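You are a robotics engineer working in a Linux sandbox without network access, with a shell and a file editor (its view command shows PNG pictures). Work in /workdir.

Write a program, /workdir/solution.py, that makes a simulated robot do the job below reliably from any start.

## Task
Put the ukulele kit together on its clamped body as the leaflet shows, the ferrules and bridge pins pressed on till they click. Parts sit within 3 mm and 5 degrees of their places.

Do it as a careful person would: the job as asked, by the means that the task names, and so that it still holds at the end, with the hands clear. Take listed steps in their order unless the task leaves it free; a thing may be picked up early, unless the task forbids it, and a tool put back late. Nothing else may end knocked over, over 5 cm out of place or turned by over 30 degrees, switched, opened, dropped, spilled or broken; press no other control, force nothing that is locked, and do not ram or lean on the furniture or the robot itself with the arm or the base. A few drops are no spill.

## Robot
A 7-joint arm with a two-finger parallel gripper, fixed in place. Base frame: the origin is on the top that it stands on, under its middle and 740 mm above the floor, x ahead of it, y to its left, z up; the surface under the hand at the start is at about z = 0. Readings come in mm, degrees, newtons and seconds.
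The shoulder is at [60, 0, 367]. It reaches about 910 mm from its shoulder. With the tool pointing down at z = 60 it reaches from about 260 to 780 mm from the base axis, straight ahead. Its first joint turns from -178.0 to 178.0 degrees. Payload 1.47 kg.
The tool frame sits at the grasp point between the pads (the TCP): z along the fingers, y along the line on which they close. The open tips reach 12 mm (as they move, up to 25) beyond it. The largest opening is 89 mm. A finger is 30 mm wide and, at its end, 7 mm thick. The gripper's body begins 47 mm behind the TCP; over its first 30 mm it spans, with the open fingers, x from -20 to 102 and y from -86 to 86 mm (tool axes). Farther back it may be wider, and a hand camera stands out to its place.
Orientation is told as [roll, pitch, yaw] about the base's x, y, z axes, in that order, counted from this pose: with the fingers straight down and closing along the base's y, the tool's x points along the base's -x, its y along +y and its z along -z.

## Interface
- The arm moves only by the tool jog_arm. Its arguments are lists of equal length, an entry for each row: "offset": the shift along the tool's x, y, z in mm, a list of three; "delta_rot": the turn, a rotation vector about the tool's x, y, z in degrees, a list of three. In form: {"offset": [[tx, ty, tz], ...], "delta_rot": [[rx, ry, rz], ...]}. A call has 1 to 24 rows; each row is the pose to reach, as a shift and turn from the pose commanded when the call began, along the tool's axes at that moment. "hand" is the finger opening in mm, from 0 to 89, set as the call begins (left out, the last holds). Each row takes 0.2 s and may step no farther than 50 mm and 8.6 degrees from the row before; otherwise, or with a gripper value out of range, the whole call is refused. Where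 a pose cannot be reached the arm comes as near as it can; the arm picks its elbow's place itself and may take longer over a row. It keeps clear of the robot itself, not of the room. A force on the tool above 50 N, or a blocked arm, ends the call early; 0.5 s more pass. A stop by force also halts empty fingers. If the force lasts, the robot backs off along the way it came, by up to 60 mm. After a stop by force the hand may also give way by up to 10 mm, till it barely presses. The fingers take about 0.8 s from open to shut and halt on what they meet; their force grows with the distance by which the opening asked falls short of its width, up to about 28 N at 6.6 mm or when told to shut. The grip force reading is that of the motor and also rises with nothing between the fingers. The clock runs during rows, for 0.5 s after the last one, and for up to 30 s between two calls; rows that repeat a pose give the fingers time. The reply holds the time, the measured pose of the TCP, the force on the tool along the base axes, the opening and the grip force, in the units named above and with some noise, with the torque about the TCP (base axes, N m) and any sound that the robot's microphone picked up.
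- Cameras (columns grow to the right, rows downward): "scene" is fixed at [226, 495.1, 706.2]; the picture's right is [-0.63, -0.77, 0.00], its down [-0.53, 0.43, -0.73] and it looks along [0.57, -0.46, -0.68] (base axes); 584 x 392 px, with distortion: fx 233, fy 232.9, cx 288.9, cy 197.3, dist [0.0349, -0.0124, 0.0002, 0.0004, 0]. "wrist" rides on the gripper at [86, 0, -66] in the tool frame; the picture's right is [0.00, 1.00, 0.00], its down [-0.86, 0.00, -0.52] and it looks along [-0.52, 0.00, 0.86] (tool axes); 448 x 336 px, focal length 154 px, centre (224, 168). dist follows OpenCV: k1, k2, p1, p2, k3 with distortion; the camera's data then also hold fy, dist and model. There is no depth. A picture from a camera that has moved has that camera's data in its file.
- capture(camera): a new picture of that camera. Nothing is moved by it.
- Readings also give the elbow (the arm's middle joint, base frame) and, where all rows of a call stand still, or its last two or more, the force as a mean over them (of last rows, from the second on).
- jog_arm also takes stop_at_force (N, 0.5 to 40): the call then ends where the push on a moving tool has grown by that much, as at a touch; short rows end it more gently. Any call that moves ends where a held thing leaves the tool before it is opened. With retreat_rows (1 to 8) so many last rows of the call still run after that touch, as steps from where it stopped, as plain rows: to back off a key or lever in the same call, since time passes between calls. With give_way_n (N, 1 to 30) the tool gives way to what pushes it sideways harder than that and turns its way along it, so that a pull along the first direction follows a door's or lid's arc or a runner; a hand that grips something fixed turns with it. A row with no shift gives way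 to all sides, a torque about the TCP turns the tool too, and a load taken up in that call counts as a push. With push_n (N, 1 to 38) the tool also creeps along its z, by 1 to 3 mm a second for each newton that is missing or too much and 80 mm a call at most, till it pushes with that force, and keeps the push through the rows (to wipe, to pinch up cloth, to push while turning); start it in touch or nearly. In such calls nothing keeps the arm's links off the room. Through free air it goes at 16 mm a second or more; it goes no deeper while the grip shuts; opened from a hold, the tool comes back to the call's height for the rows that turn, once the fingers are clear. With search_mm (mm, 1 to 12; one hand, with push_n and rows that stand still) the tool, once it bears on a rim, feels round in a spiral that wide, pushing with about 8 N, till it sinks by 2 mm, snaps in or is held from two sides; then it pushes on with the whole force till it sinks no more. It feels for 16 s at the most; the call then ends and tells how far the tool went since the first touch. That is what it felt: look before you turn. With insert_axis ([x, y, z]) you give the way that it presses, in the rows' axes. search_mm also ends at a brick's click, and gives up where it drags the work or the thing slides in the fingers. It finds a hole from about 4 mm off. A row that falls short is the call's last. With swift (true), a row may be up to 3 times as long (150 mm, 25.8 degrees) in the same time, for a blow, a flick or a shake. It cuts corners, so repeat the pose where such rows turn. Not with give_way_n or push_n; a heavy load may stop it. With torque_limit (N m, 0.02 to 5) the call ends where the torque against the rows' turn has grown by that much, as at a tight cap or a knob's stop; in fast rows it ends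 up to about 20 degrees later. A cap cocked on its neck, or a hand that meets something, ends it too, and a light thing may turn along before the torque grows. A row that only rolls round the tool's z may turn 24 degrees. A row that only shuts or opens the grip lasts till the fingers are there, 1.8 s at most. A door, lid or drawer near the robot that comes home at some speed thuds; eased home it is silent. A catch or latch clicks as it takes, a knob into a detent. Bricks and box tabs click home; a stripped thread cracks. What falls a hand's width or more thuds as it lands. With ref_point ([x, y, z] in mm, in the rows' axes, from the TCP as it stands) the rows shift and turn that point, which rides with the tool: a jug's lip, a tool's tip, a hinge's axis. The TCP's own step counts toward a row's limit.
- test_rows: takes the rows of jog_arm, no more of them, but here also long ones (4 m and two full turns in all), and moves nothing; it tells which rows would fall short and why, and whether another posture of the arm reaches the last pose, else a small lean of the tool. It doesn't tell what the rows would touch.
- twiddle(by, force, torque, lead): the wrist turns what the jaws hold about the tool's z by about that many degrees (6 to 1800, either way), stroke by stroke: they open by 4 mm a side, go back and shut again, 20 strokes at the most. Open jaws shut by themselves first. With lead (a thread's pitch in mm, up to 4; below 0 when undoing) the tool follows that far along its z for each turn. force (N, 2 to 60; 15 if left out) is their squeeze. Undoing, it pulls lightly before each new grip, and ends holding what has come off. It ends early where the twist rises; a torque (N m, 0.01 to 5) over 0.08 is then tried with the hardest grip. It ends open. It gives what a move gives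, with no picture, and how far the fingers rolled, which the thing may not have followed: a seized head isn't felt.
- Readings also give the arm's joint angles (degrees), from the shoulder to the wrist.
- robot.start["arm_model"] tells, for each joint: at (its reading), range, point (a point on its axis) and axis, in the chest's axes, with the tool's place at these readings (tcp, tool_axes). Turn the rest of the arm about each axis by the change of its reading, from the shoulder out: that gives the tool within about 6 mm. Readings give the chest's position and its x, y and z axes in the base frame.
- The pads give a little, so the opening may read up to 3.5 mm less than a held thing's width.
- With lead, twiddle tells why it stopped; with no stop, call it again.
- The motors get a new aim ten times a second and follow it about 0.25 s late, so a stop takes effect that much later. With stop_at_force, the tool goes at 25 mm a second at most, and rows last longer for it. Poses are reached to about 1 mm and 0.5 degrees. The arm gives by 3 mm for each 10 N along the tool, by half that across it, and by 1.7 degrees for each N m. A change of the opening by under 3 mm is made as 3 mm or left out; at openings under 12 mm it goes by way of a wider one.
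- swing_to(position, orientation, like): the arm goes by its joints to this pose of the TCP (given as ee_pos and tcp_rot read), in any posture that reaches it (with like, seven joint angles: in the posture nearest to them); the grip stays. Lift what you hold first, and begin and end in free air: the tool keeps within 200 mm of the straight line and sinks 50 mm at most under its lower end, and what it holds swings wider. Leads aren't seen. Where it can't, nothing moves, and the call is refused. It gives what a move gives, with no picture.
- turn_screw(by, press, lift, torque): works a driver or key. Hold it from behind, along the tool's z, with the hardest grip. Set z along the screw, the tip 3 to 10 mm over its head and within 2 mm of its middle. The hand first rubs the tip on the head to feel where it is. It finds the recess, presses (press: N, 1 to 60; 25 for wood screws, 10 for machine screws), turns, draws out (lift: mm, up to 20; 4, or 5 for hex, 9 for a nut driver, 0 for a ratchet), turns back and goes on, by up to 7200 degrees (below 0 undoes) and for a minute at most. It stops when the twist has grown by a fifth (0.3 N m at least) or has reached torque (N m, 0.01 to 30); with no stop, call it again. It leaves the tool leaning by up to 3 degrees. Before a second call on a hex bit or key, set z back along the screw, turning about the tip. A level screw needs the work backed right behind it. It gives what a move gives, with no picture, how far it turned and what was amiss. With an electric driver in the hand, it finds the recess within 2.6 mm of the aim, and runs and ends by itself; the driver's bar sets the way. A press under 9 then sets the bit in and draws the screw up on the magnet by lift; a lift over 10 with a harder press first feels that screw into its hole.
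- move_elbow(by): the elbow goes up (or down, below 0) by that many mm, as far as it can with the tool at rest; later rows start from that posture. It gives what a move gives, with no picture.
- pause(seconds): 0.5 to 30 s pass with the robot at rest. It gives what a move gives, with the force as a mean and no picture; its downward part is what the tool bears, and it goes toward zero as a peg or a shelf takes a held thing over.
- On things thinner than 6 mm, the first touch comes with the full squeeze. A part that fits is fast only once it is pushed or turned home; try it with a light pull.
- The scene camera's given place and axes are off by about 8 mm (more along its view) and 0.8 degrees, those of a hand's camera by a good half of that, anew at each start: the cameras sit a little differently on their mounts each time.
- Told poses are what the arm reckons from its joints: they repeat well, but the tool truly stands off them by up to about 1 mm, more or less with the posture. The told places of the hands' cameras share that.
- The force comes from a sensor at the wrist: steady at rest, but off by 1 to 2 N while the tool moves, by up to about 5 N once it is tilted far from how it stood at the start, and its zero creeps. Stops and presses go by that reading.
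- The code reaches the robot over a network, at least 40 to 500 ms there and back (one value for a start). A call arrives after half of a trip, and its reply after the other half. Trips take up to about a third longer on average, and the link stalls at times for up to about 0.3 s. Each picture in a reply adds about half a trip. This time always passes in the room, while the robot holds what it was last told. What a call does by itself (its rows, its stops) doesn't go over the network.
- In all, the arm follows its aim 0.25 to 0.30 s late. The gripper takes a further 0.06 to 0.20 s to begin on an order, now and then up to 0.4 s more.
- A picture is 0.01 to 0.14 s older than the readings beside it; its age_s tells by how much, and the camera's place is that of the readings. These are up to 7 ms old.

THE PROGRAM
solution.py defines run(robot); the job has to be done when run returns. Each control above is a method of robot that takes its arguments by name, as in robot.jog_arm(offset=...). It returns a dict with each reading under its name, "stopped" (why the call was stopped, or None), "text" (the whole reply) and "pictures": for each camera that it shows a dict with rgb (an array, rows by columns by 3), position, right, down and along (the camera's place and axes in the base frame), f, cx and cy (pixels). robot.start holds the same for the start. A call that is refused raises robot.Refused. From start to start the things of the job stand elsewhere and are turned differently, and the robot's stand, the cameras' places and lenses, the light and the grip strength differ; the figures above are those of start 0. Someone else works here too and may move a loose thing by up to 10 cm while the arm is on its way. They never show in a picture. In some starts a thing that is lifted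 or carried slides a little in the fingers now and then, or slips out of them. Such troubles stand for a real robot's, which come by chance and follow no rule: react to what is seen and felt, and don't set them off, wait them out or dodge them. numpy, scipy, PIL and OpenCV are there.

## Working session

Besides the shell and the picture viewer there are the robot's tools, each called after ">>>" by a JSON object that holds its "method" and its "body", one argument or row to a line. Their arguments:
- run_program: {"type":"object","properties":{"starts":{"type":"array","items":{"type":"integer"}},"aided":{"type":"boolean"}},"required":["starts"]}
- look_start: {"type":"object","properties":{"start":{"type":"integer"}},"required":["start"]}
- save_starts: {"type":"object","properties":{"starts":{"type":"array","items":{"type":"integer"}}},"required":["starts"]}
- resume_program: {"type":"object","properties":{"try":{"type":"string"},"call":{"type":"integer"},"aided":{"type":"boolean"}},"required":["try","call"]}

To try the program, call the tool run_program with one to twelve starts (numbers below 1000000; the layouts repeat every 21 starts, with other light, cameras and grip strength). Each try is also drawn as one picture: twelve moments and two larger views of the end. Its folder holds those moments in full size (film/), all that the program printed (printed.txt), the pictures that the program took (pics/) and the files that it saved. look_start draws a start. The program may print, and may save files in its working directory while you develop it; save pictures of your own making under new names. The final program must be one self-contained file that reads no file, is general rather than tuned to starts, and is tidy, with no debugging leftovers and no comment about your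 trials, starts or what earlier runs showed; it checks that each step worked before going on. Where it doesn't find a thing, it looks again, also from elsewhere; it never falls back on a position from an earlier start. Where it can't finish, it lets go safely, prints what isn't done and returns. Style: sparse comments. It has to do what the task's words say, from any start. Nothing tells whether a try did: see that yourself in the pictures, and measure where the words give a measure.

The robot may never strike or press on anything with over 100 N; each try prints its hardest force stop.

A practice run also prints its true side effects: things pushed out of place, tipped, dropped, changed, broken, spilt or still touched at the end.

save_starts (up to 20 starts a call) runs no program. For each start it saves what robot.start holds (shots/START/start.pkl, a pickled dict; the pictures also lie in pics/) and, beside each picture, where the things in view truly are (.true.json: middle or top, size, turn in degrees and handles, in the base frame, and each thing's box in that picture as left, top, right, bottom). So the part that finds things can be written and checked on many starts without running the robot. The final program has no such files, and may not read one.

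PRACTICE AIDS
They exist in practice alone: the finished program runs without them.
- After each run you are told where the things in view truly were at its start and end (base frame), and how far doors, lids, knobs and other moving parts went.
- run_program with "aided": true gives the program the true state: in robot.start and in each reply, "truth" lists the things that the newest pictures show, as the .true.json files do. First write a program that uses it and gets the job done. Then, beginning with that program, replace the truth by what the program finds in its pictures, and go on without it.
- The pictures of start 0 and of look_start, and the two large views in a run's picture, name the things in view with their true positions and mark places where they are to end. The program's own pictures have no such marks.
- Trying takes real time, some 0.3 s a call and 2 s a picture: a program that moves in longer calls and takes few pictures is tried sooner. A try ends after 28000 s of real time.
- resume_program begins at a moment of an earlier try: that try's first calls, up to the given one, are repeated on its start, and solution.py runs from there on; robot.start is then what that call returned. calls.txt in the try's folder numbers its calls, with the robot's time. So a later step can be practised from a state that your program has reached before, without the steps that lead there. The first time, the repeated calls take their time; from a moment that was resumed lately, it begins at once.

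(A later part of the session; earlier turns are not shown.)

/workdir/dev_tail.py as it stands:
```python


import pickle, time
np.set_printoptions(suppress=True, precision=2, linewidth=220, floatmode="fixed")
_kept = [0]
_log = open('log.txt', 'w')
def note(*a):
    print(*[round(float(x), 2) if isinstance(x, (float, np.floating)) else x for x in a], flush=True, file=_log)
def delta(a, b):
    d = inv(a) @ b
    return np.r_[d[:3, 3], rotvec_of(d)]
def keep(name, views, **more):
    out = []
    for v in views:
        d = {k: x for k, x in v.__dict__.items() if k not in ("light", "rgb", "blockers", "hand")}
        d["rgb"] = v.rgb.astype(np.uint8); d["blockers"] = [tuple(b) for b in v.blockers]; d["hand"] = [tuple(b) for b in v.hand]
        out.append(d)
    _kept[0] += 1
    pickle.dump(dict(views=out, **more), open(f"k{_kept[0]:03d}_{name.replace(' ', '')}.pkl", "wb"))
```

```bash
cd /workdir && cat src/p3_vision.py src/p4_arm.py
```

```text
# ---------------------------------------------------------------- seeing

def camera_pose(picture):
    pose = at(*picture["position"])
    u, _, vt = np.linalg.svd(np.array([picture["right"], picture["down"], picture["along"]]).T)
    pose[:3, :3] = u @ vt
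    return pose


class View:
    """A picture with its camera's pose and the things that are known to block its sight."""

    def __init__(self, picture, correction=np.eye(4)):
        self.rgb = picture["rgb"].astype(np.float32)
        self.light = (self.rgb / 255) ** 2.2
        self.focal = picture["f"]
        self.centre = np.array([picture["cx"], picture["cy"]]) - 0.5
        self.distortion = picture.get("dist", (0, 0))
        self.size = np.array(self.rgb.shape[1::-1])
        self.told = camera_pose(picture)
        self.pose = self.told @ correction
        self.tool, self.hand, self.blockers = None, [], []

    def pixels(self, local):
        flat = local[..., :2] / np.maximum(local[..., 2:], 1)
        r2 = np.minimum((flat ** 2).sum(-1, keepdims=True), 4)
        return flat * (1 + self.distortion[0] * r2 + self.distortion[1] * r2 ** 2) * self.focal + self.centre

    def sees(self, points, margin=3):
        local = apply(inv(self.pose), points)
        uv = self.pixels(local)
        seen = (local[:, 2] > 15) & (uv >= margin).all(1) & (uv <= self.size - 1 - margin).all(1)
        seen[seen] = ~hidden_by(self.blockers, self.pose[:3, 3], points[seen])
        return seen

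    def sample(self, image, points):
        uv = self.pixels(apply(inv(self.pose), points)).astype(np.float32)
        grid = uv.reshape(-1, uv.shape[-2], 2)
        out = cv2.remap(image, grid[..., 0], grid[..., 1], cv2.INTER_LINEAR, borderMode=cv2.BORDER_REPLICATE)
        return out.reshape(*uv.shape[:-1], -1)

    def colours(self):
        """Warmth, redness and brightness, all relative to the table top."""
        log = np.log(cv2.GaussianBlur(self.rgb, (0, 0), 0.6) + 4)
        hues = np.dstack([log[..., 0] - log[..., 2], log[..., 0] - log[..., 1], log.mean(2)])
        lit = hues[hues[..., 2] > 3.6]
        table = lit[lit[:, 0] < np.percentile(lit[:, 0], 3) + 0.15]
        return hues - np.median(table, axis=0).astype(np.float32)

    def match(self, group, pose, reach):
        """Finds the picture's edge beside each visible sample; errors are in pixels, outwards."""
        camera = inv(pose) @ self.pose
        point, along = group["point"], group["along"]
        sight = unit(camera[:3, 3] - point)
        face, wall = (sight * group["face"]).sum(1) > 0, (sight * group["wall"]).sum(1) > 0
        flank = unit(np.cross(along, sight)) * group["radius"][:, None]
        is_round = group["radius"] != 0
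        outward = np.where(is_round[:, None], flank, np.where(face[:, None], group["wall"], group["face"]))
        point = point + flank
        use = (is_round | (face != wall) | (group["rim"] & face)) & self.sees(apply(pose, point), 5)
        point, along, outward, beyond = point[use], along[use], outward[use], group["beyond"][use]
        if not use.any():
            return None

        to_camera = inv(camera)
        local = apply(to_camera, point)
        uv = self.pixels(local)
        tangent = unit(self.pixels(apply(to_camera, point + 0.1 * along)) - uv)
        normal = tangent[:, ::-1] * (-1, 1)
        normal *= np.sign(((self.pixels(apply(to_camera, point + 0.1 * outward)) - uv) * normal).sum(1))[:, None]

        steps = np.arange(-reach - 2, reach + 2.01, 0.25)
        profile = 0
        for aside in (-0.7, 0, 0.7):
            grid = ((uv + aside * tangent)[:, None] + normal[:, None] * steps[:, None]).astype(np.float32)
            profile = profile + cv2.remap(self.light, grid[..., 0], grid[..., 1], cv2.INTER_CUBIC,
                                          borderMode=cv2.BORDER_REPLICATE) / 3
        fall = -4 * gaussian_filter1d(255 * np.maximum(profile, 0) ** (1 / 2.2), 2.4, axis=1, order=1)
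        strength = np.linalg.norm(fall, axis=2)
        peak = np.zeros(strength.shape, bool)
        peak[:, 1:-1] = (strength[:, 1:-1] >= strength[:, 2:]) & (strength[:, 1:-1] > strength[:, :-2])
        merit = strength * peak * (fall.sum(2) * beyond[:, None] >= 0) * (np.abs(steps) <= reach + 0.25)
        rows = np.arange(len(uv))
        best = (merit * np.exp(-0.85 * (steps / reach) ** 2)).argmax(1)

        # Blur mixes light, not grey levels, so the edge is placed in linear light.
        slope = np.linalg.norm(gaussian_filter1d(profile, 2.4, axis=1, order=1), axis=2)
        near = np.abs(np.arange(len(steps)) - best[:, None]) <= 3
        top = np.clip((slope * near).argmax(1), 1, len(steps) - 2)
        a, b, c = (slope[rows, top + k] for k in (-1, 0, 1))
        error = steps[top] + 0.25 * np.clip(0.5 * (a - c) / np.minimum(a - 2 * b + c, -1e-9), -1, 1)

        pull = np.c_[normal, -(normal * local[:, :2]).sum(1) / local[:, 2]] * self.focal / local[:, 2:]
        contrast = merit[rows, best]
        return Match(error, contrast ** 2 / (contrast ** 2 + 30), np.sign(fall[rows, best].sum(1)),
                     point, pull @ camera[:3, :3].T, -np.c_[pull, np.radians(np.cross(local, pull))])

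    def support(self, group, pose, tolerance=0.8):
        """The number of visible samples, and how many of them lie on an edge."""
        found = self.match(group, pose, 2)
        if found is None:
            return 0, 0
        return len(found.error), int(((np.abs(found.error) < tolerance) & (found.weight > 0.35)).sum())


Match = namedtuple("Match", "error weight sign point pull camera_pull")
Fit = namedtuple("Fit", "pose share count doubt correction")

ON_TABLE = (8, 8, 1.0, 0.1, 0.1, 5)
FINE, WIDE = (3, 2, 1.5, 1.5), (8, 6, 4, 3, 2, 1.5, 1.5)


def refine(group, views, guess, spread=ON_TABLE, reaches=FINE, pivot=(0, 0, 0), calibrate=False):
    """Fits an edge model to the views. spread is the guess's uncertainty along and about its own axes.

    The arm's reckoning drifts as it moves, so the result holds where the last view was taken.
    With calibrate, the camera's offset on its mount is fitted too.
    """
    apart = [50 if calibrate else gap(view.told, views[-1].told)[0] for view in views]
    slack = np.outer(np.clip(apart, 0.1, 200), (0.005,) * 3 + (0.001,) * 3)
    mount = (5,) * 3 + (0.5,) * 3 if calibrate else (1e-3,) * 6
    prior = np.r_[spread, 0.15, mount, slack.ravel()] ** -2.0
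    state, normal = np.zeros(len(prior)), np.diag(prior)
    pivot = np.array(pivot, float)
    poses = [view.pose for view in views]

    def posed():
        for k, view in enumerate(views):
            view.pose = poses[k] @ twist(state[7:13] + state[13 + 6 * k:19 + 6 * k])
        return guess @ at(*pivot) @ twist(state) @ at(*-pivot)

    for reach in reaches:
        pose, rows, errors, weights = posed(), [], [], []
        for k, view in enumerate(views):
            found = view.match(group, pose, reach)
            if found is not None:
                row = np.zeros((len(found.error), len(prior)))
                row[:, :7] = np.c_[found.pull, np.radians(np.cross(found.point - pivot, found.pull)), found.sign]
                row[:, 7:13] = row[:, 13 + 6 * k:19 + 6 * k] = found.camera_pull
                rows.append(row)
                errors.append(found.error - found.sign * state[6])
                weights.append(found.weight / 0.4 ** 2)
        if not rows:
            break
        rows, errors, weights = np.concatenate(rows), np.concatenate(errors), np.concatenate(weights)
        step = np.zeros(len(prior))
        for scale in reach / np.array([1, 2, 3, 4, 5]):
            weighted = rows.T * (weights / (1 + ((errors - rows @ step) / scale) ** 2))
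            normal = weighted @ rows + np.diag(prior)
            step = np.linalg.solve(normal, weighted @ errors - prior * state)
        state += step
    pose = posed()
    count, good = np.sum([view.support(group, pose) for view in views], axis=0)
    for view, original in zip(views, poses):
        view.pose = original
    return Fit(pose, good / max(count, 1), count, np.sqrt(np.diag(np.linalg.inv(normal)))[:6], twist(state[7:13]))


def support(group, views, pose, tolerance=0.8):
    count, good = np.sum([view.support(group, pose, tolerance) for view in views], axis=0)
    return good / max(count, 1)


def tone_map(colours, tone):
    warm, red, bright = np.moveaxis(colours, -1, 0)
    thing, mahogany = ramp(warm, 0.1, 0.35), ramp(red, 0.5, 0.68)
    if tone == "mahogany":
        return mahogany
    if tone == "rosewood":
        return ramp(warm, 0.2, 0.42) * ramp(warm, 0.95, 0.75) * (0.5 + 0.5 * ramp(bright, 0.1, -0.3))
    if tone == "spruce":
        return 0.5 * ramp(warm - red, 0.1, 0.45) * (1 - mahogany) + 0.5 * ramp(bright, -0.6, 0.4)
    if tone == "maple":
        return thing * (1 - mahogany) * (0.5 + 0.5 * ramp(bright, -0.6, -0.1))
    if tone == "beech":
        return 0.5 * thing + 0.5 * ramp(warm, 0.6, 0.9) * (1 - mahogany)
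    if tone == "brass":
        return ramp(warm - red, 0.6, 0.9)
    return ramp(warm, 0.08, 0.2) * ramp(warm, 0.7, 0.55) * ramp(bright, -0.3, 0.1)


def top_view(views, tone, frame, half, cell):
    """The tone on the frame's plane, from whichever view sees each cell best; NaN where none does."""
    u, v = (np.arange(-h, h + 1e-6, cell) for h in half)
    ground = apply(frame, np.stack(np.meshgrid(u, v, [0.0]), -1)[:, :, 0])
    out, best = np.full(ground.shape[:2], np.nan, np.float32), np.full(ground.shape[:2], np.inf)
    for view in views:
        distance = np.linalg.norm(ground - view.pose[:3, 3], axis=2)
        better = view.sees(ground.reshape(-1, 3), 1).reshape(best.shape) & (distance < best)
        out[better] = view.sample(tone_map(view.colours(), tone), ground)[..., 0][better]
        best[better] = distance[better]
    return out


def candidates(part, views, frame, half, cell=2.0, count=4, margin=10.0):
    """Level poses on the frame's plane where the part's footprint stands out, best first."""
    tone = top_view(views, part.tone, frame, half, cell)
    known = ~np.isnan(tone)
    tone = np.where(known, tone, 0.3).astype(np.float32)
    outline = np.array(part.outline, float)
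    middle = (outline.min(0) + outline.max(0)) / 2
    radii = np.linalg.norm(outline - middle, axis=1)
    size = int((radii.max() + margin) / cell) + 2
    is_round = len(outline) > 8 and np.ptp(radii) < 1
    score, angle = np.full(tone.shape, -1.0, np.float32), np.zeros(tone.shape)
    for yaw in np.arange(0, 360, 360 if is_round else np.clip(np.degrees(2.5 * cell / radii.max()), 3, 15)):
        inside = np.zeros((2 * size + 1,) * 2, np.uint8)
        corners = (outline - middle) @ at(yaw=yaw)[:2, :2].T / cell + size
        cv2.fillPoly(inside, [np.round(corners * 16).astype(np.int32)], 1, shift=4)
        around = (cv2.distanceTransform(1 - inside, cv2.DIST_L2, 3) * cell <= margin) & (inside == 0)
        core = (cv2.distanceTransform(inside, cv2.DIST_L2, 3) * cell <= 2.5 * margin) & (inside == 1)
        response = cv2.filter2D(tone, -1, (core / core.sum() - around / around.sum()).astype(np.float32),
                                borderType=cv2.BORDER_REPLICATE)
        angle[response > score] = yaw
        score = np.maximum(score, response)
    found = []
    for _ in range(count):
        row, column = np.unravel_index(score.argmax(), score.shape)
        pose = frame @ at(column * cell - half[0], row * cell - half[1], 0, angle[row, column]) @ at(*-middle)
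        found.append((float(score[row, column]), pose))
        cv2.circle(score, (int(column), int(row)), int(min(radii.max(), 40) / cell) + 1, -1.0, -1)
    return found



def carving_angle(view, pose):
    """How far the rosette's twelve petals are turned from the pose's x axis."""
    radii, angles = np.arange(8, 19.5, 0.5), np.radians(np.arange(0, 360, 2.0))
    points = radii[:, None, None] * np.c_[np.cos(angles), np.sin(angles), 0 * angles]
    grey = view.sample(view.rgb.mean(2), apply(pose, points))[..., 0]
    wave = np.cos(2 * np.pi * (radii - 10.7) / 7.5) @ grey @ np.exp(12j * angles)
    return np.degrees(np.angle(wave)) / 12

# ---------------------------------------------------------------- moving

SHOULDER = np.array([60.0, 0.0, 367.0])
OWN_BOXES = [box((-140, 137), (-130, 221), (80, 100)), box((-100, 100), (-100, 100), (0, 80)),
             box((10, 110), (-50, 50), (100, 430)), box((-135, -65), (135, 205), (100, 1200))]
WRIST_BOXES = [box((40, 112), (-25, 25), (-100, -50)), box((-42, 42), (-42, 42), (-280, -150))]


def cloud(boxes, step=14.0):
    """Points on the boxes' surfaces."""
    out = []
    for b in boxes:
        axes = [np.linspace(-1, 1, int(min(2 * h / step, 12)) + 2) for h in b.half]
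        grid = np.stack(np.meshgrid(*axes), -1).reshape(-1, 3)
        out.append(apply(b.pose, grid[np.abs(grid).max(1) == 1] * b.half))
    return np.concatenate(out)


def hand_cloud(opening):
    palm, *fingers = hand_boxes(opening)
    return np.r_[cloud(fingers, 9), cloud([palm] + WRIST_BOXES, 30)]


def polar(pose, near=180.0):
    """Bearing, radius, height, yaw counted from the bearing, and lean of a tool pose."""
    dx, dy, _ = pose[:3, 3] - SHOULDER
    bearing, yaw = np.degrees(np.arctan2(dy, dx)), yaw_of(pose @ DOWN)
    lean = rotvec_of(at(yaw=-yaw) @ pose @ DOWN)
    return np.array([bearing, np.hypot(dx, dy), pose[2, 3], near + wrap(yaw - bearing - near), *lean[:2]])


def unpolar(p):
    return at(*SHOULDER[:2], 0, p[0]) @ at(p[1], 0, p[2], p[3]) @ turn([p[4], p[5], 0]) @ DOWN


def strain(pose):
    """0 for a comfortable tool pose, more towards the arm's limits, infinite beyond them."""
    wrist = apply(pose, -247 * Z) - SHOULDER
    radius = np.hypot(*wrist[:2])
    stretch, roll = np.hypot(radius - 76, wrist[2]), abs(polar(pose)[3] - 180)
    if stretch > 644 or radius < 168 or roll > 168:
        return np.inf
    return 3 * ramp(stretch, 615, 644) + 3 * ramp(radius, 205, 168) + 3 * ramp(roll, 135, 168)


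def clearance(boxes, points, pose):
    world = apply(pose, points)
    middle = (world.min(0) + world.max(0)) / 2
    reach = np.linalg.norm(world - middle, axis=1).max() + 40
    near = [b for b in boxes if box_distance([b], middle[None])[0] < reach]
    return min(world[:, 2].min(), box_distance(near, world).min())


def straight(a, b, step=40.0):
    change = inv(a) @ b
    shift, rotvec = change[:3, 3], rotvec_of(change)
    count = int(max(np.linalg.norm(shift) / step, np.linalg.norm(rotvec) / 8)) + 1
    return [a @ twist(np.r_[shift, rotvec] * k / count) for k in range(1, count + 1)]


def arcs(corners):
    """Rows along straight lines in polar space, which keep the last joint within its range."""
    rows = []
    for a, b in zip(corners, corners[1:]):
        d = b - a
        length = np.linalg.norm([np.radians(d[0]) * max(a[1], b[1]), d[1], d[2]])
        angle = max(abs(d[0] + d[3]) + np.hypot(d[4], d[5]), abs(d[0]))
        if length > 0.05 or angle > 0.05:
            count = int(max(length / 42, angle / 8)) + 1
            rows += [unpolar(a + d * k / count) for k in range(1, count + 1)]
    return rows


class Arm:
    def __init__(self, robot):
        self.robot = robot
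        self.reading = robot.start
        self.aim = self.pose
        self.correction = np.eye(4)
        self.mounts = [inv(self.pose) @ camera_pose(robot.start["pictures"]["wrist"])]
        self.clicks = 0
        self.grasp = None

    @property
    def pose(self):
        pose = at(*self.reading["ee_pos"])
        pose[:3, :3] = Rotation.from_euler("xyz", self.reading["tcp_rot"], degrees=True).as_matrix()
        return pose @ DOWN

    @property
    def width(self):
        return self.reading["width"]

    @property
    def force(self):
        return np.array(self.reading["contact_force"])

    @property
    def told_mount(self):
        first = self.mounts[0]
        changes = [np.r_[m[:3, 3], rotvec_of(m)] for m in (inv(first) @ m for m in self.mounts)]
        return first @ twist(np.median(changes, axis=0))

    @property
    def mount(self):
        return self.told_mount @ self.correction

    def take(self, reading):
        self.reading = reading
        sounds = [line for line in reading["text"].splitlines() if line.startswith("heard")]
        self.clicks += any("snap" in line or "click" in line for line in sounds)
        if sounds or reading["stopped"] and "as was asked" not in reading["stopped"]: note("  !!", reading["time_s"], sounds, reading["stopped"], reading["width"], self.pose[:3, 3])  #DEV
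        if self.grasp and self.width < 0.6 * self.grasp:
            self.aim, self.grasp = self.pose, None
            raise Dropped("it slipped out of the fingers")
        distance, angle = gap(self.aim, self.pose)
        return distance < 3 and angle < 1.5

    def rows_for(self, poses):
        steps = [inv(self.aim) @ pose for pose in poses]
        return {"offset": [s[:3, 3].round(3).tolist() for s in steps],
                "delta_rot": [rotvec_of(s).round(4).tolist() for s in steps]}

    def jog(self, poses, **options):
        """Runs through the poses; False if the arm was stopped or fell short."""
        while poses:
            count = min(len(poses), 20 if any(gap(self.aim, p)[1] > 160 for p in poses[:24]) else 24)
            rows, self.aim, poses = self.rows_for(poses[:count]), poses[count - 1], poses[count:]
            arrived = self.take(self.robot.jog_arm(**rows, **options))
            if self.reading["stopped"] or not arrived:
                if not self.reading["stopped"]: note("  !! short", gap(self.aim, self.pose), self.reading["joint angles"], self.reading["text"].splitlines()[-1][:150])  #DEV
                self.aim = self.pose
                return False
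        return True

    def line(self, goal, step=40.0, **options):
        return self.jog(straight(self.aim, goal, step), **options)

    def shift(self, offset, step=40.0, **options):
        return self.line(at(*offset) @ self.aim, step, **options)

    def nudge(self, goal, step, **options):
        """Moves so that the measured pose, rather than the commanded one, comes to the goal."""
        return self.line(goal @ inv(self.pose) @ self.aim, step, **options)

    def wait(self, seconds=0.5):
        self.take(self.robot.pause(seconds=seconds))

    def fingers(self, opening):
        self.jog([self.aim] * 3, hand=float(opening))
        for _ in range(5):
            before = self.width
            self.wait()
            if abs(self.width - before) < 0.15:
                break

    def here(self):
        return polar(self.aim, 180 - self.reading["joint angles"][6])

    def can_follow(self, corners):
        poses = []
        for a, b in zip(corners, corners[1:]):
            count = int(max(abs(b[0] - a[0]) / 30, abs(b[0] + b[3] - a[0] - a[3]) / 60)) + 1
            poses += [unpolar(a + (b - a) * k / count) for k in range(1, count + 1)]
        try:
            return "every row is in reach" in self.robot.test_rows(**self.rows_for(poses[:24]))["text"]
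        except self.robot.Refused:
            return True

    def route(self, goal, boxes, points):
        """The lowest clear way to the goal, as polar corners."""
        a, b = self.here(), polar(goal)
        ends = [clearance(boxes, points, pose) for pose in (self.aim, goal)]
        lowest = min((points @ pose[2, :3]).min() for pose in (self.aim, goal))
        far = np.linalg.norm(self.aim[:2, 3] - goal[:2, 3]) > 110
        base = max(a[2], b[2], 100 - lowest if far else 0)
        best = None
        for rise, middle in itertools.product((0, 25, 60, 110, 170), (None, 330)):
            high = [np.r_[p[:2], base + rise, p[3:]] for p in (a, b)]
            if middle:
                high.insert(1, np.r_[(a[0] + b[0]) / 2, middle, base + rise, (a[3] + b[3]) / 2, 0, 0])
            corners = [a, *high, b]
            room = min([clearance(boxes, points, pose) for pose in arcs(corners)] + ends)
            if room >= min(15, min(ends) - 0.5):
                return corners
            if best is None or room > best[0]:
                best = room, corners
        if best[0] < min(2, min(ends) - 5):
            raise Trouble("there is no clear way")
        return best[1]

    def travel(self, goal, boxes, points):
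        for _ in range(6):
            rows = arcs(self.route(goal, boxes, points))
            start = polar(self.aim)[0]
            near = [*itertools.takewhile(lambda row: abs(polar(row)[0] - start) < 75, rows)]
            whole = len(near) == len(rows)
            arrived = self.jog(near + [goal] * 3 * whole)
            if self.reading["stopped"]:
                raise Trouble("the hand met something on its way")
            if abs(self.reading["joint angles"][2]) > 35:
                self.straighten(boxes, points)
            elif not arrived:
                break
            if whole and gap(self.pose, goal)[0] < 3:
                return
        raise Trouble("the arm could not get there")

    def straighten(self, boxes, points):
        """Swings the elbow upright again, which drifts aside as the arm goes round."""
        start = self.aim
        rise = next((z for z in (0, 20, 40, 70, 100) if clearance(boxes, points, at(z=z - 25) @ start) > 10), 100)
        self.shift((0, 0, rise))
        joints, (bearing, _, _, roll, _, _) = self.reading["joint angles"], self.here()
        like = [bearing, joints[1] * np.cos(np.radians(joints[2])), 0, joints[3], 0, joints[5], 180 - roll]
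        try:
            self.take(self.robot.swing_to(position=self.reading["ee_pos"], orientation=self.reading["tcp_rot"],
                                          like=[float(angle) for angle in like]))
        except self.robot.Refused:
            self.take(self.robot.move_elbow(by=400))
        note("  straighten", rise, np.round(joints), np.round(self.reading["joint angles"]))  #DEV
        self.aim = self.pose
        self.jog(straight(self.aim, start) + [start] * 2)

    def settle(self, goal, point=(0, 0, 0), within=0.25, hop=8.0):
        """Lands on the goal from above. The joints stick, so each correction needs a run-up."""
        aim = goal
        for _ in range(6):
            if not self.jog(straight(self.aim, at(z=hop) @ aim) + straight(at(z=hop) @ aim, aim, 4) + [aim] * 2):
                return False
            miss = apply(goal, point) - apply(self.pose, point)
            spin = wrap(yaw_of(goal @ DOWN) - yaw_of(self.pose @ DOWN))
            if np.hypot(*miss[:2]) <= within and abs(miss[2]) < 0.7 and abs(spin) < 0.35:
                break
            centre = apply(aim, point)
            aim = at(*(centre + 0.8 * miss), spin * (abs(spin) > 0.25)) @ at(*-centre) @ aim
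        return True

    def look(self):
        view = View(self.robot.capture(camera="wrist")["pictures"]["wrist"], self.correction)
        self.mounts.append(inv(self.pose) @ view.told)
        view.tool = view.told @ inv(self.told_mount)
        view.hand = view.blockers = moved(view.tool, hand_boxes(self.width, 0.8))
        return view
```

```bash
cd /workdir && cat src/p5_job.py src/p6_job.py src/dev_tail.py
```

```text
# ---------------------------------------------------------------- the bench

# Behind the jig stand the leaflet, leaning back, a mug and the wall.
BACKDROP = [box((-440, 200), (0, 200), (-20, 300), at(0, 175, -66) @ turn(X * -27)),
            box((370, 520), (280, 430), (-66, 34)), box((-1000, 1000), (430, 600), (-66, 1200))]
SURVEY_SPOTS = [(270, 40), (-120, -50), (-400, -30), (80, -170), (-280, -210), (-560, -90), (420, -120), (0, 130)]


class Bench:
    """Knows where things are, and looks for them."""

    def __init__(self, robot):
        self.robot = robot
        self.arm = Arm(robot)
        self.where = {}
        self.stock = {}
        self.rests = []
        self.load = []

    @property
    def body(self):
        return self.pose_of("body")

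    def pose_of(self, name):
        if name in self.stock:
            return self.pose_of(HOLDER.name) @ self.stock[name][1]
        return self.where[name][1]

    def solids(self, without=()):
        things = {**self.where, **(self.stock if HOLDER.name in self.where else {})}
        return OWN_BOXES + [b for name, (part, _) in things.items() if name not in without
                            for b in moved(self.pose_of(name), part.boxes)]

    def obstacles(self, without=()):
        return self.solids(without) + self.rests + (moved(self.body, BACKDROP) if "body" in self.where else [])

    def points(self):
        hand = hand_cloud(self.arm.width)
        return np.r_[hand, cloud(self.load)] if self.load else hand

    def travel(self, goal):
        self.arm.travel(goal, self.obstacles(), self.points())

    def screened(self, views, name):
        """The views, told what may hide the named thing."""
        for view in views:
            load = [Box(view.tool @ b.pose, b.half + 2) for b in self.load] if view.hand else []
            view.blockers = view.hand + load + self.solids([name])
        return views

    def visit(self, options, room=10.0):
        """Goes to the cheapest of the (cost, tool pose) options that is clear and within reach."""
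        here, boxes, points = self.arm.here(), self.obstacles(), self.points()
        ranked = sorted(((cost + strain(pose) + abs(polar(pose)[3] - here[3]) / 200, k)
                         for k, (cost, pose) in enumerate(options)))
        tests = 0
        for cost, k in ranked:
            pose = options[k][1]
            if cost == np.inf or tests > 12:
                break
            if clearance(boxes, points, pose) < room:
                continue
            tests += 1
            try:
                corners = self.arm.route(pose, boxes, points)
            except Trouble:
                continue
            if self.arm.can_follow(corners):
                self.travel(pose)
                return True
        return False

    def overlook(self, target, distance):
        """A picture of the target from about that far, as steep as the arm allows."""
        options, mount = [], self.arm.mount
        screens = OWN_BOXES + (moved(self.body, BODY.boxes[:2]) if "body" in self.where else [])
        for yaw, pitch in itertools.product(range(0, 360, 20), (25, 12, 0, -15, -30)):
            tool = at(yaw=yaw) @ turn(Y * pitch) @ DOWN
            tool[:3, 3] = target - apply(tool @ mount, distance * unit(np.array([0, -0.25, 1])))
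            eye = apply(tool, mount[:3, 3])
            hidden = hidden_by(screens, eye, target + 12 * Z + np.pad(disc(45, 6), ((0, 0), (0, 1)))).mean()
            options.append((abs(pitch - 12) / 15 + 6 * hidden, tool))
        return [self.arm.look()] if self.visit(options, 25) else []

    def find_body(self):
        views = [View(self.robot.start["pictures"]["scene"])]
        for spot in ((330, 0), (300, -350), (300, 350), None):
            for _, pose in candidates(BODY, views, at(350, 0, BODY.lies_at), (500, 850), cell=3, count=3, margin=12):
                fit = refine(BODY.edges, views, pose, (10, 10, 5, 0.5, 0.5, 5))
                if fit.share > 0.7 and fit.count > 100:
                    self.where["body"] = BODY, at(*fit.pose[:2, 3], BODY.lies_at, yaw_of(fit.pose))
                    return
            if spot:
                views = (self.overlook(np.array([*spot, 0.0]), 480)
                         or [View(self.robot.capture(camera="scene")["pictures"]["scene"])])
        raise Trouble("the ukulele's body was not found")

    def calibrate(self):
        """Measures how the hand camera sits on its mount, from views of the body all round."""
        middle = polar(self.body @ at(40, 0, 125) @ DOWN)
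        middle[1] = np.clip(middle[1], 250, 620)
        rolls = [(50, 0), (115, 25), (180, 0), (180, -25), (245, 25), (310, 0)]
        views = []
        for roll, pitch in rolls[::1 if self.arm.here()[3] < 180 else -1]:
            options = [(k, at(z=rise) @ unpolar([*middle[:3], roll + aside, 0, pitch * share]))
                       for k, (share, rise, aside) in enumerate(itertools.product((1, 0.5), (0, 40), (0, -20, 20)))]
            if self.visit(options, 15):
                views.append(self.arm.look())
        if len(views) < 3:
            raise Trouble("the body could not be seen from enough sides")
        rough = self.body
        for view in self.screened(views, "body"):
            _, guess = candidates(BODY, [view], self.body, (200, 140), count=1)[0]
            fit = refine(BODY.edges, [view], guess, (8, 8, 5, 0.5, 0.5, 3), WIDE)
            if fit.share > 0.7:
                rough = at(*fit.pose[:2, 3], BODY.lies_at, yaw_of(fit.pose))
                break
        fit = refine(BODY.edges, views, rough, (8, 8, 0.6, 0.15, 0.15, 3), (12, 10) + WIDE, calibrate=True)
        if fit.share < 0.7:
            raise Trouble("the hand camera could not be calibrated")
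        self.where["body"], self.arm.correction = (BODY, levelled(fit.pose)), fit.correction
        note("calibrated", fit.share, delta(np.eye(4), fit.correction), fit.pose[:3, 3], yaw_of(fit.pose))  #DEV

    def spot(self, part, views, centre, half):
        """Looks for the part in the given region of the views, and notes where it is."""
        frame, middle = at(*centre[:2], part.lies_at, yaw_of(self.body)), middle_of(part)
        best = None
        for score, pose in candidates(part, self.screened(views, part.name), frame, half):
            seeing = [v for v in views if v.sees(apply(pose, part.edges["point"])).mean() > 0.4]
            if score < 0.25 or not seeing:
                continue
            view = min(seeing, key=lambda v: np.linalg.norm(v.pose[:3, 3] - pose[:3, 3]))
            for flip, slide in itertools.product((0, 180), (0, -4, 4) if part is FRETBOARD else (0,)):
                guess = pose @ at(*middle, flip) @ at(*(slide * X - middle))
                fit = refine(part.edges, [view], guess, reaches=(5, 4) + FINE, pivot=middle)
                if fit.share > 0.6 and (best is None or score + fit.share > best[0]):
                    spin = carving_angle(view, fit.pose) if part is ROSETTE else 0
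                    best = score + fit.share, levelled(fit.pose) @ at(yaw=spin)
        if best:
            self.where[part.name] = part, best[1]
        note("spot", part.name, best and (best[0], best[1][:3, 3], yaw_of(best[1])))  #DEV
        return best is not None

    def survey(self, parts):
        """Looks over the table, from more places while something is missing."""
        views = []
        for count, (x, y) in enumerate(SURVEY_SPOTS):
            views += self.overlook(apply(self.body, (x, y, -65)), 360)
            if count >= 2:
                parts = [p for p in parts if not self.spot(p, views, apply(self.body, (-80, 0, 0)), (640, 400))]
                if not parts:
                    break

    def find(self, part):
        """Looks for the part where it was last, and then all over."""
        for attempt in range(2):
            if part.name in self.where:
                centre = apply(self.pose_of(part.name), middle_of(part))
                for distance in (230, 330):
                    views = self.overlook(centre, distance + length_of(part) / 5)
                    if views and self.spot(part, views, centre, (140, 140)):
                        return
            if attempt == 0:
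                self.survey([part])
        raise Trouble(f"the {part.name} was not found")


# ---------------------------------------------------------------- the job

LEANS = (0, 8, -8, 16, -16, 24, -24, 32, -32)
TRIAL_SHIFTS = [(0, 0), (0, 0), (-0.7, 0), (0.7, 0), (0, 0.7), (0, -0.7), (-1.5, 0), (1.5, 0), (-2.4, 0), (2.4, 0)]


def sideways(tool, x, y, z=0.0):
    """The tool pose shifted level along its own x and y, and up."""
    along_y = unit(tool[:3, 1] * (1, 1, 0))
    return at(*(x * np.cross(Z, along_y) + y * along_y + z * Z)) @ tool


def opening_for(grip):
    return min(89.0, grip.width + 12)


class Job(Bench):
    def seat(self, step):
        return self.pose_of(step.base) @ step.seat

    def choose(self, step):
        """The grip and the tool's pose on the part that suit both ends of the way, and the turn of symmetry."""
        pose, seat, options = self.pose_of(step.name), self.seat(step), []
        for grip, lean in itertools.product(step.grips, LEANS):
            tool = tool_for(grip, lean)
            placing = grip.cost + abs(lean) / 6 + strain(seat @ tool)
            for spin in range(0, 360, step.symmetry):
                pick = pose @ at(yaw=spin) @ tool
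                cost = (placing + strain(pick) + min(strain(sideways(pick, -60, 0, 30)), 2) / 4
                        + abs(polar(pick)[3] - polar(seat @ tool)[3]) / 400 + 0.5 * (spin == step.symmetry == 180))
                if cost < np.inf:
                    options.append((cost, grip, tool, spin))
        boxes = self.obstacles([step.name])
        for cost, grip, tool, spin in sorted(options, key=lambda option: option[0])[:150]:
            hand = hand_cloud(opening_for(grip))
            ends = [at(z=4) @ place @ tool for place in (pose @ at(yaw=spin), seat)]
            if all(clearance(boxes, hand, end) > 1.5 and clearance(boxes, hand[hand[:, 2] < -30], end) > 6
                   for end in ends):
                note("choose", round(cost, 2), tuple(grip), spin, polar(ends[0]).round(), polar(ends[1]).round())  #DEV
                return grip, tool, spin
        raise Trouble(f"the {step.name} cannot be reached")

    def peek(self, hover, x, y):
        """A picture from beside the hover pose."""
        shifts = itertools.product((1, 0.6, 0.3), (8, 40, 80), (1, -1) if y else (1,))
        options = [(k / 2, sideways(hover, x * share, y * side, rise)) for k, (share, rise, side) in enumerate(shifts)]
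        return [self.arm.look()] if self.visit(options, 6) else []

    def sight(self, step, grip, tool, spin):
        """Hovers over the part and measures it from close by."""
        anchor = HOLDER if step.name in self.stock else step.part
        views, hover = [], None
        for _ in range(3):
            pose = self.pose_of(step.name) @ at(yaw=spin)
            hover = at(z=grip.depth + 14) @ pose @ tool
            if not views:
                eye = apply(hover, self.arm.mount[:3, 3]) - apply(pose, (grip.x, grip.y, 0))
                views = self.peek(hover, -np.hypot(*eye[:2]) * (0.4 if length_of(step.part) > 150 else 0.9), 0)
            self.travel(hover)
            views.append(self.arm.look())
            name = HOLDER.name if anchor is HOLDER else step.name
            before = self.pose_of(name)
            fit = refine(anchor.edges, self.screened(views, name), before, (3, 3, 0.7, 0.1, 0.1, 2), (4,) + FINE,
                         pivot=apply(inv(before), pose[:3, 3]))
            note("source", fit.share, fit.count, delta(before, fit.pose), fit.pose[:3, 3]); keep(step.name + "_src", views, source=fit.pose)  #DEV
            if fit.share < 0.65:
                return None
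            self.where[name] = anchor, levelled(fit.pose) if anchor is not HOLDER else fit.pose
            found = self.pose_of(step.name) @ at(yaw=spin)
            if gap(found, pose)[0] < 4:
                break
        if anchor is HOLDER:
            fit = refine(step.part.edges, self.screened(views, step.name), found,
                         (0.5, 0.5, 0.1, 0.1, 0.1, 0.01 if step.symmetry < 180 else 0.5))
            note("item", fit.share, fit.count, delta(found, fit.pose))  #DEV
            if fit.share < 0.5:
                self.where[step.name] = step.part, self.pose_of(step.name)
                del self.stock[step.name]
                raise Trouble(f"the {step.name} is not in the holder")
            found = fit.pose
        return levelled(found)

    def pick(self, step):
        """Takes the part and lifts it. Returns its pose in the hand."""
        arm, part = self.arm, step.part
        anchor = HOLDER if step.name in self.stock else part
        for attempt in range(3):
            if attempt or anchor is not HOLDER:
                arm.fingers(89)
                self.find(anchor)
            grip, tool, spin = self.choose(step)
            arm.fingers(opening_for(grip))
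            pose = self.sight(step, grip, tool, spin)
            if pose is not None:
                break
        else:
            raise Trouble(f"the {step.name} could not be made out")
        arm.settle(at(z=grip.depth + 5) @ pose @ tool, within=0.5, hop=6)
        if not arm.nudge(pose @ tool, 2, stop_at_force=7):
            note("met", delta(pose @ tool, arm.pose), arm.force, arm.reading["stopped"])  #DEV
            arm.shift((0, 0, 20), 5)
            raise Trouble(f"the fingers met something on the way to the {step.name}")
        note("at", delta(pose @ tool, arm.pose), arm.force)  #DEV
        arm.fingers(0)
        note("closed", arm.width, arm.reading["gripper_force"], arm.force)  #DEV
        if abs(arm.width - grip.width) > 2.5:
            self.release(grip.width)
            raise Trouble(f"the fingers did not get hold of the {step.name}")
        held = inv(arm.pose) @ pose
        held[1, 3] -= apply(held, (grip.x, grip.y, 0))[1]
        self.stock.pop(step.name, None)
        self.where.pop(step.name, None)
        self.load = moved(held, part.boxes)
        arm.grasp = arm.width
        arm.shift((0, 0, 22), 3)
        return held

    def release(self, width):
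        self.arm.grasp, self.load = None, []
        self.arm.fingers(min(89, max(width + 8, 14)))
        self.arm.shift((0, 0, 18), 5)

    def in_hand(self, step, view, held):
        """The part's pose in the hand now. It can slide along the pads and swing between them."""
        part, view.blockers = step.part, view.hand
        pivot = inv(held)[:3, 3] * (1, 1, 0)
        long = length_of(part) > 80
        frame = at(*apply(held, pivot))
        spread = (0.3, 0.3, 0.6, 0.2, 0.2, 0.2) if not long else (0.5, 0.5, 0.6, 0.2, 1.5, 1)
        if part is BRIDGE:
            spread = (0.5, 0.5, 0.4, 0.5, 0.5, 1)

        def fitted(guess):
            return refine(part.edges, [view], view.tool @ guess, spread, pivot=pivot)

        fit = fitted(held)
        if fit.share < 0.75:
            slides = itertools.product(np.arange(-3, 3.1, 1.5), np.arange(-3, 7.6, 1.5),
                                       np.arange(-10, 10.1, 2) if long else (0,))
            guesses = [(np.hypot(2 * x, z), frame @ at(x, 0, z) @ turn(Y * swing) @ inv(frame) @ held)
                       for x, z, swing in slides]
            guesses.sort(key=lambda g: g[0] / 100 - support(part.edges, [view], view.tool @ g[1], 1.2))
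            for _, guess in guesses[:4]:
                other = fitted(guess)
                if other.share > max(fit.share + 0.08, 0.6):
                    fit = other
        out = inv(view.tool) @ fit.pose
        note("in hand", fit.share, fit.count, delta(frame, out @ inv(held) @ frame)); keep(step.name + "_hand", [view], held=out, before=held)  #DEV
        if fit.share < 0.45:
            return held
        self.load = moved(out, part.boxes)
        return out

    def aim_at_seat(self, step, held):
        """Hovers over the seat and measures it and the held part in the same picture."""
        views = self.peek(at(z=step.entry + 12) @ self.seat(step) @ inv(held), *step.peek)
        if views:
            held = self.in_hand(step, views[0], held)
        self.travel(at(z=step.entry + 12) @ self.seat(step) @ inv(held))
        views.append(self.arm.look())
        held = self.in_hand(step, views[-1], held)
        base = self.pose_of(step.base)
        fit = refine(step.socket, self.screened(views, step.base), base, (1.5, 1.5, 0.7, 0.1, 0.1, 0.3),
                     pivot=step.seat[:3, 3])
        note("socket", fit.share, fit.count, fit.doubt[:3], delta(base @ step.seat, fit.pose @ step.seat)); keep(step.name + "_sock", views, held=held, base=fit.pose)  #DEV
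        return (fit.pose if fit.share > 0.55 else base) @ step.seat, held

    def lower(self, step, seat, held):
        """Lowers the part in stages, yielding to side forces. Returns how far it still stands proud."""
        arm, free = self.arm, self.arm.force
        left, aside, stalls = step.entry + 2.5, seat[:3, 3] - (arm.pose @ held)[:3, 3], 0
        for stage in range(14):
            goal = seat.copy()
            goal[:3, 3] = (arm.pose @ held)[:3, 3] + (*aside[:2], -min(8, left + 4))
            clicks = arm.clicks
            arm.nudge(goal @ inv(held), 1, stop_at_force=step.push if stage else 4)
            arm.wait()
            if length_of(step.part) > 150:
                held = self.in_hand(step, arm.look(), held)
            before, left = left, (arm.pose @ held)[2, 3] - seat[2, 3]
            note("down", delta(seat, arm.pose @ held), (arm.force - free) @ seat[:3, :3])  #DEV
            stalls += before - left < 1
            if left < 1.4 or stalls == 2 or arm.clicks > clicks:
                break
            force = (arm.force - free) * (1, 1, 0)
            aside = np.clip(force / 6, -0.5, 0.5) * (np.linalg.norm(force) > 0.6)
        return left, held

    def insert(self, step, held):
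        arm = self.arm
        seat, held = self.aim_at_seat(step, held)
        for x, y in TRIAL_SHIFTS:
            target = sideways(seat @ inv(held), x, y) @ held
            arm.settle(at(z=step.entry + 2.5) @ target @ inv(held), held[:3, 3])
            note("settled", (x, y), delta(at(z=step.entry + 2.5) @ seat, arm.pose @ held))  #DEV
            left, held = self.lower(step, target, held)
            if left < max(step.entry - 2.5, 0) or left < 2:
                break
            arm.shift((0, 0, step.entry + 8 - left), 2)
            held = self.in_hand(step, arm.look(), held)
        else:
            raise Trouble(f"the {step.name} would not go in")
        self.release(arm.width)
        self.where[step.name] = step.part, seat

    def press(self, step, clicks):
        """Pushes the part home with the fingertips, and checks its height and place."""
        arm, seat = self.arm, self.pose_of(step.name)
        arm.fingers(step.presses[0].width)
        options = [(abs(lean) / 4, at(z=step.entry + 4 if step.entry < 10 else 10) @ seat @ tool_for(grip, lean))
                   for grip in step.presses for lean in LEANS[:5]]
        if not self.visit(options, 0.3):
            raise Trouble(f"the {step.name} cannot be pressed")
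        top = seat[2, 3] - step.presses[0].depth
        if step.part is FERRULE:
            arm.settle(arm.aim, (0, 0, 25), 0.35, 5)
        for force in (3, 30, 36) if step.clicks else (3, 8, 25):
            height = apply(arm.pose, [(x, 0, tip_depth(arm.width)) for x in (15, -15)])[:, 2].min() - top
            if force > 3 and (arm.clicks > clicks if step.clicks else force > 8 and height < 1.5):
                break
            arm.shift((0, 0, -height - 4 - force / 3), 1, stop_at_force=force)
            note("press", force, arm.width, apply(arm.pose, [(x, 0, tip_depth(arm.width)) for x in (15, -15)])[:, 2].min() - top, arm.force)  #DEV
        height = apply(arm.pose, [(x, 0, tip_depth(arm.width)) for x in (15, -15)])[:, 2].min() - top
        arm.shift((0, 0, 45), 9)
        if abs(height) > 2.2:
            raise Trouble(f"the {step.name} does not sit flush")
        if step.clicks:
            if arm.clicks == clicks:
                raise Trouble(f"the {step.name} did not click")
            return
        arm.wait()
        views = self.screened([arm.look()], step.name)
        fit = refine(step.part.edges, views, seat, (1, 1, 0.3, 0.1, 0.1, 0.01 if step.symmetry < 180 else 0.5))
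        note("seated", fit.share, fit.count, delta(seat, fit.pose)); keep(step.name + "_done", views, seat=seat)  #DEV
        if fit.share < 0.55 or gap(fit.pose, seat)[0] > 2.5:
            raise Trouble(f"the {step.name} is not in its place")
        self.where[step.name] = step.part, levelled(fit.pose)

    def fit_part(self, step):
        clicks = self.arm.clicks
        self.insert(step, self.pick(step))
        self.press(step, clicks)

    def prepare(self, steps):
        self.arm.shift((0, 0, max(0, 330 - self.arm.pose[2, 3])))
        self.find_body()
        self.calibrate()
        self.survey([NECK, FRETBOARD, BRIDGE, ROSETTE, HOLDER])
        self.rests = [b for name, boxes in RESTS.items() if name in self.where for b in moved(self.pose_of(name), boxes)]
        slots = {name: iter(poses) for name, poses in IN_HOLDER.items()}
        self.stock = {step.name: (step.part, next(slots[step.part.name])) for step in steps if step.part.name in slots}


def run(robot):
    job, steps, failed = Job(robot), leaflet(), []
    job.prepare(steps)
    for step in steps:
        if ONLY and step.name not in ONLY: continue  #DEV
        note("=====", step.name, job.arm.reading["time_s"])  #DEV
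        if step.base in failed:
            failed.append(step.name)
            continue
        try:
            job.fit_part(step)
        except Trouble as trouble:
            note("TROUBLE", trouble); print(step.name, "-", trouble)  #DEV
            failed.append(step.name)
            here = job.arm.pose[:3, 3] * (1, 1, 0)
            if job.arm.grasp and not isinstance(trouble, Dropped): break
            job.arm.grasp, job.load = None, []
            job.arm.shift((0, 0, 30)); job.arm.fingers(89)
            keep("trouble", job.overlook(here, 260) + [View(robot.capture(camera="scene")["pictures"]["scene"])], here=here)  #DEV
    print("failed:", failed)cat: src/dev_tail.py: No such file or directory
```

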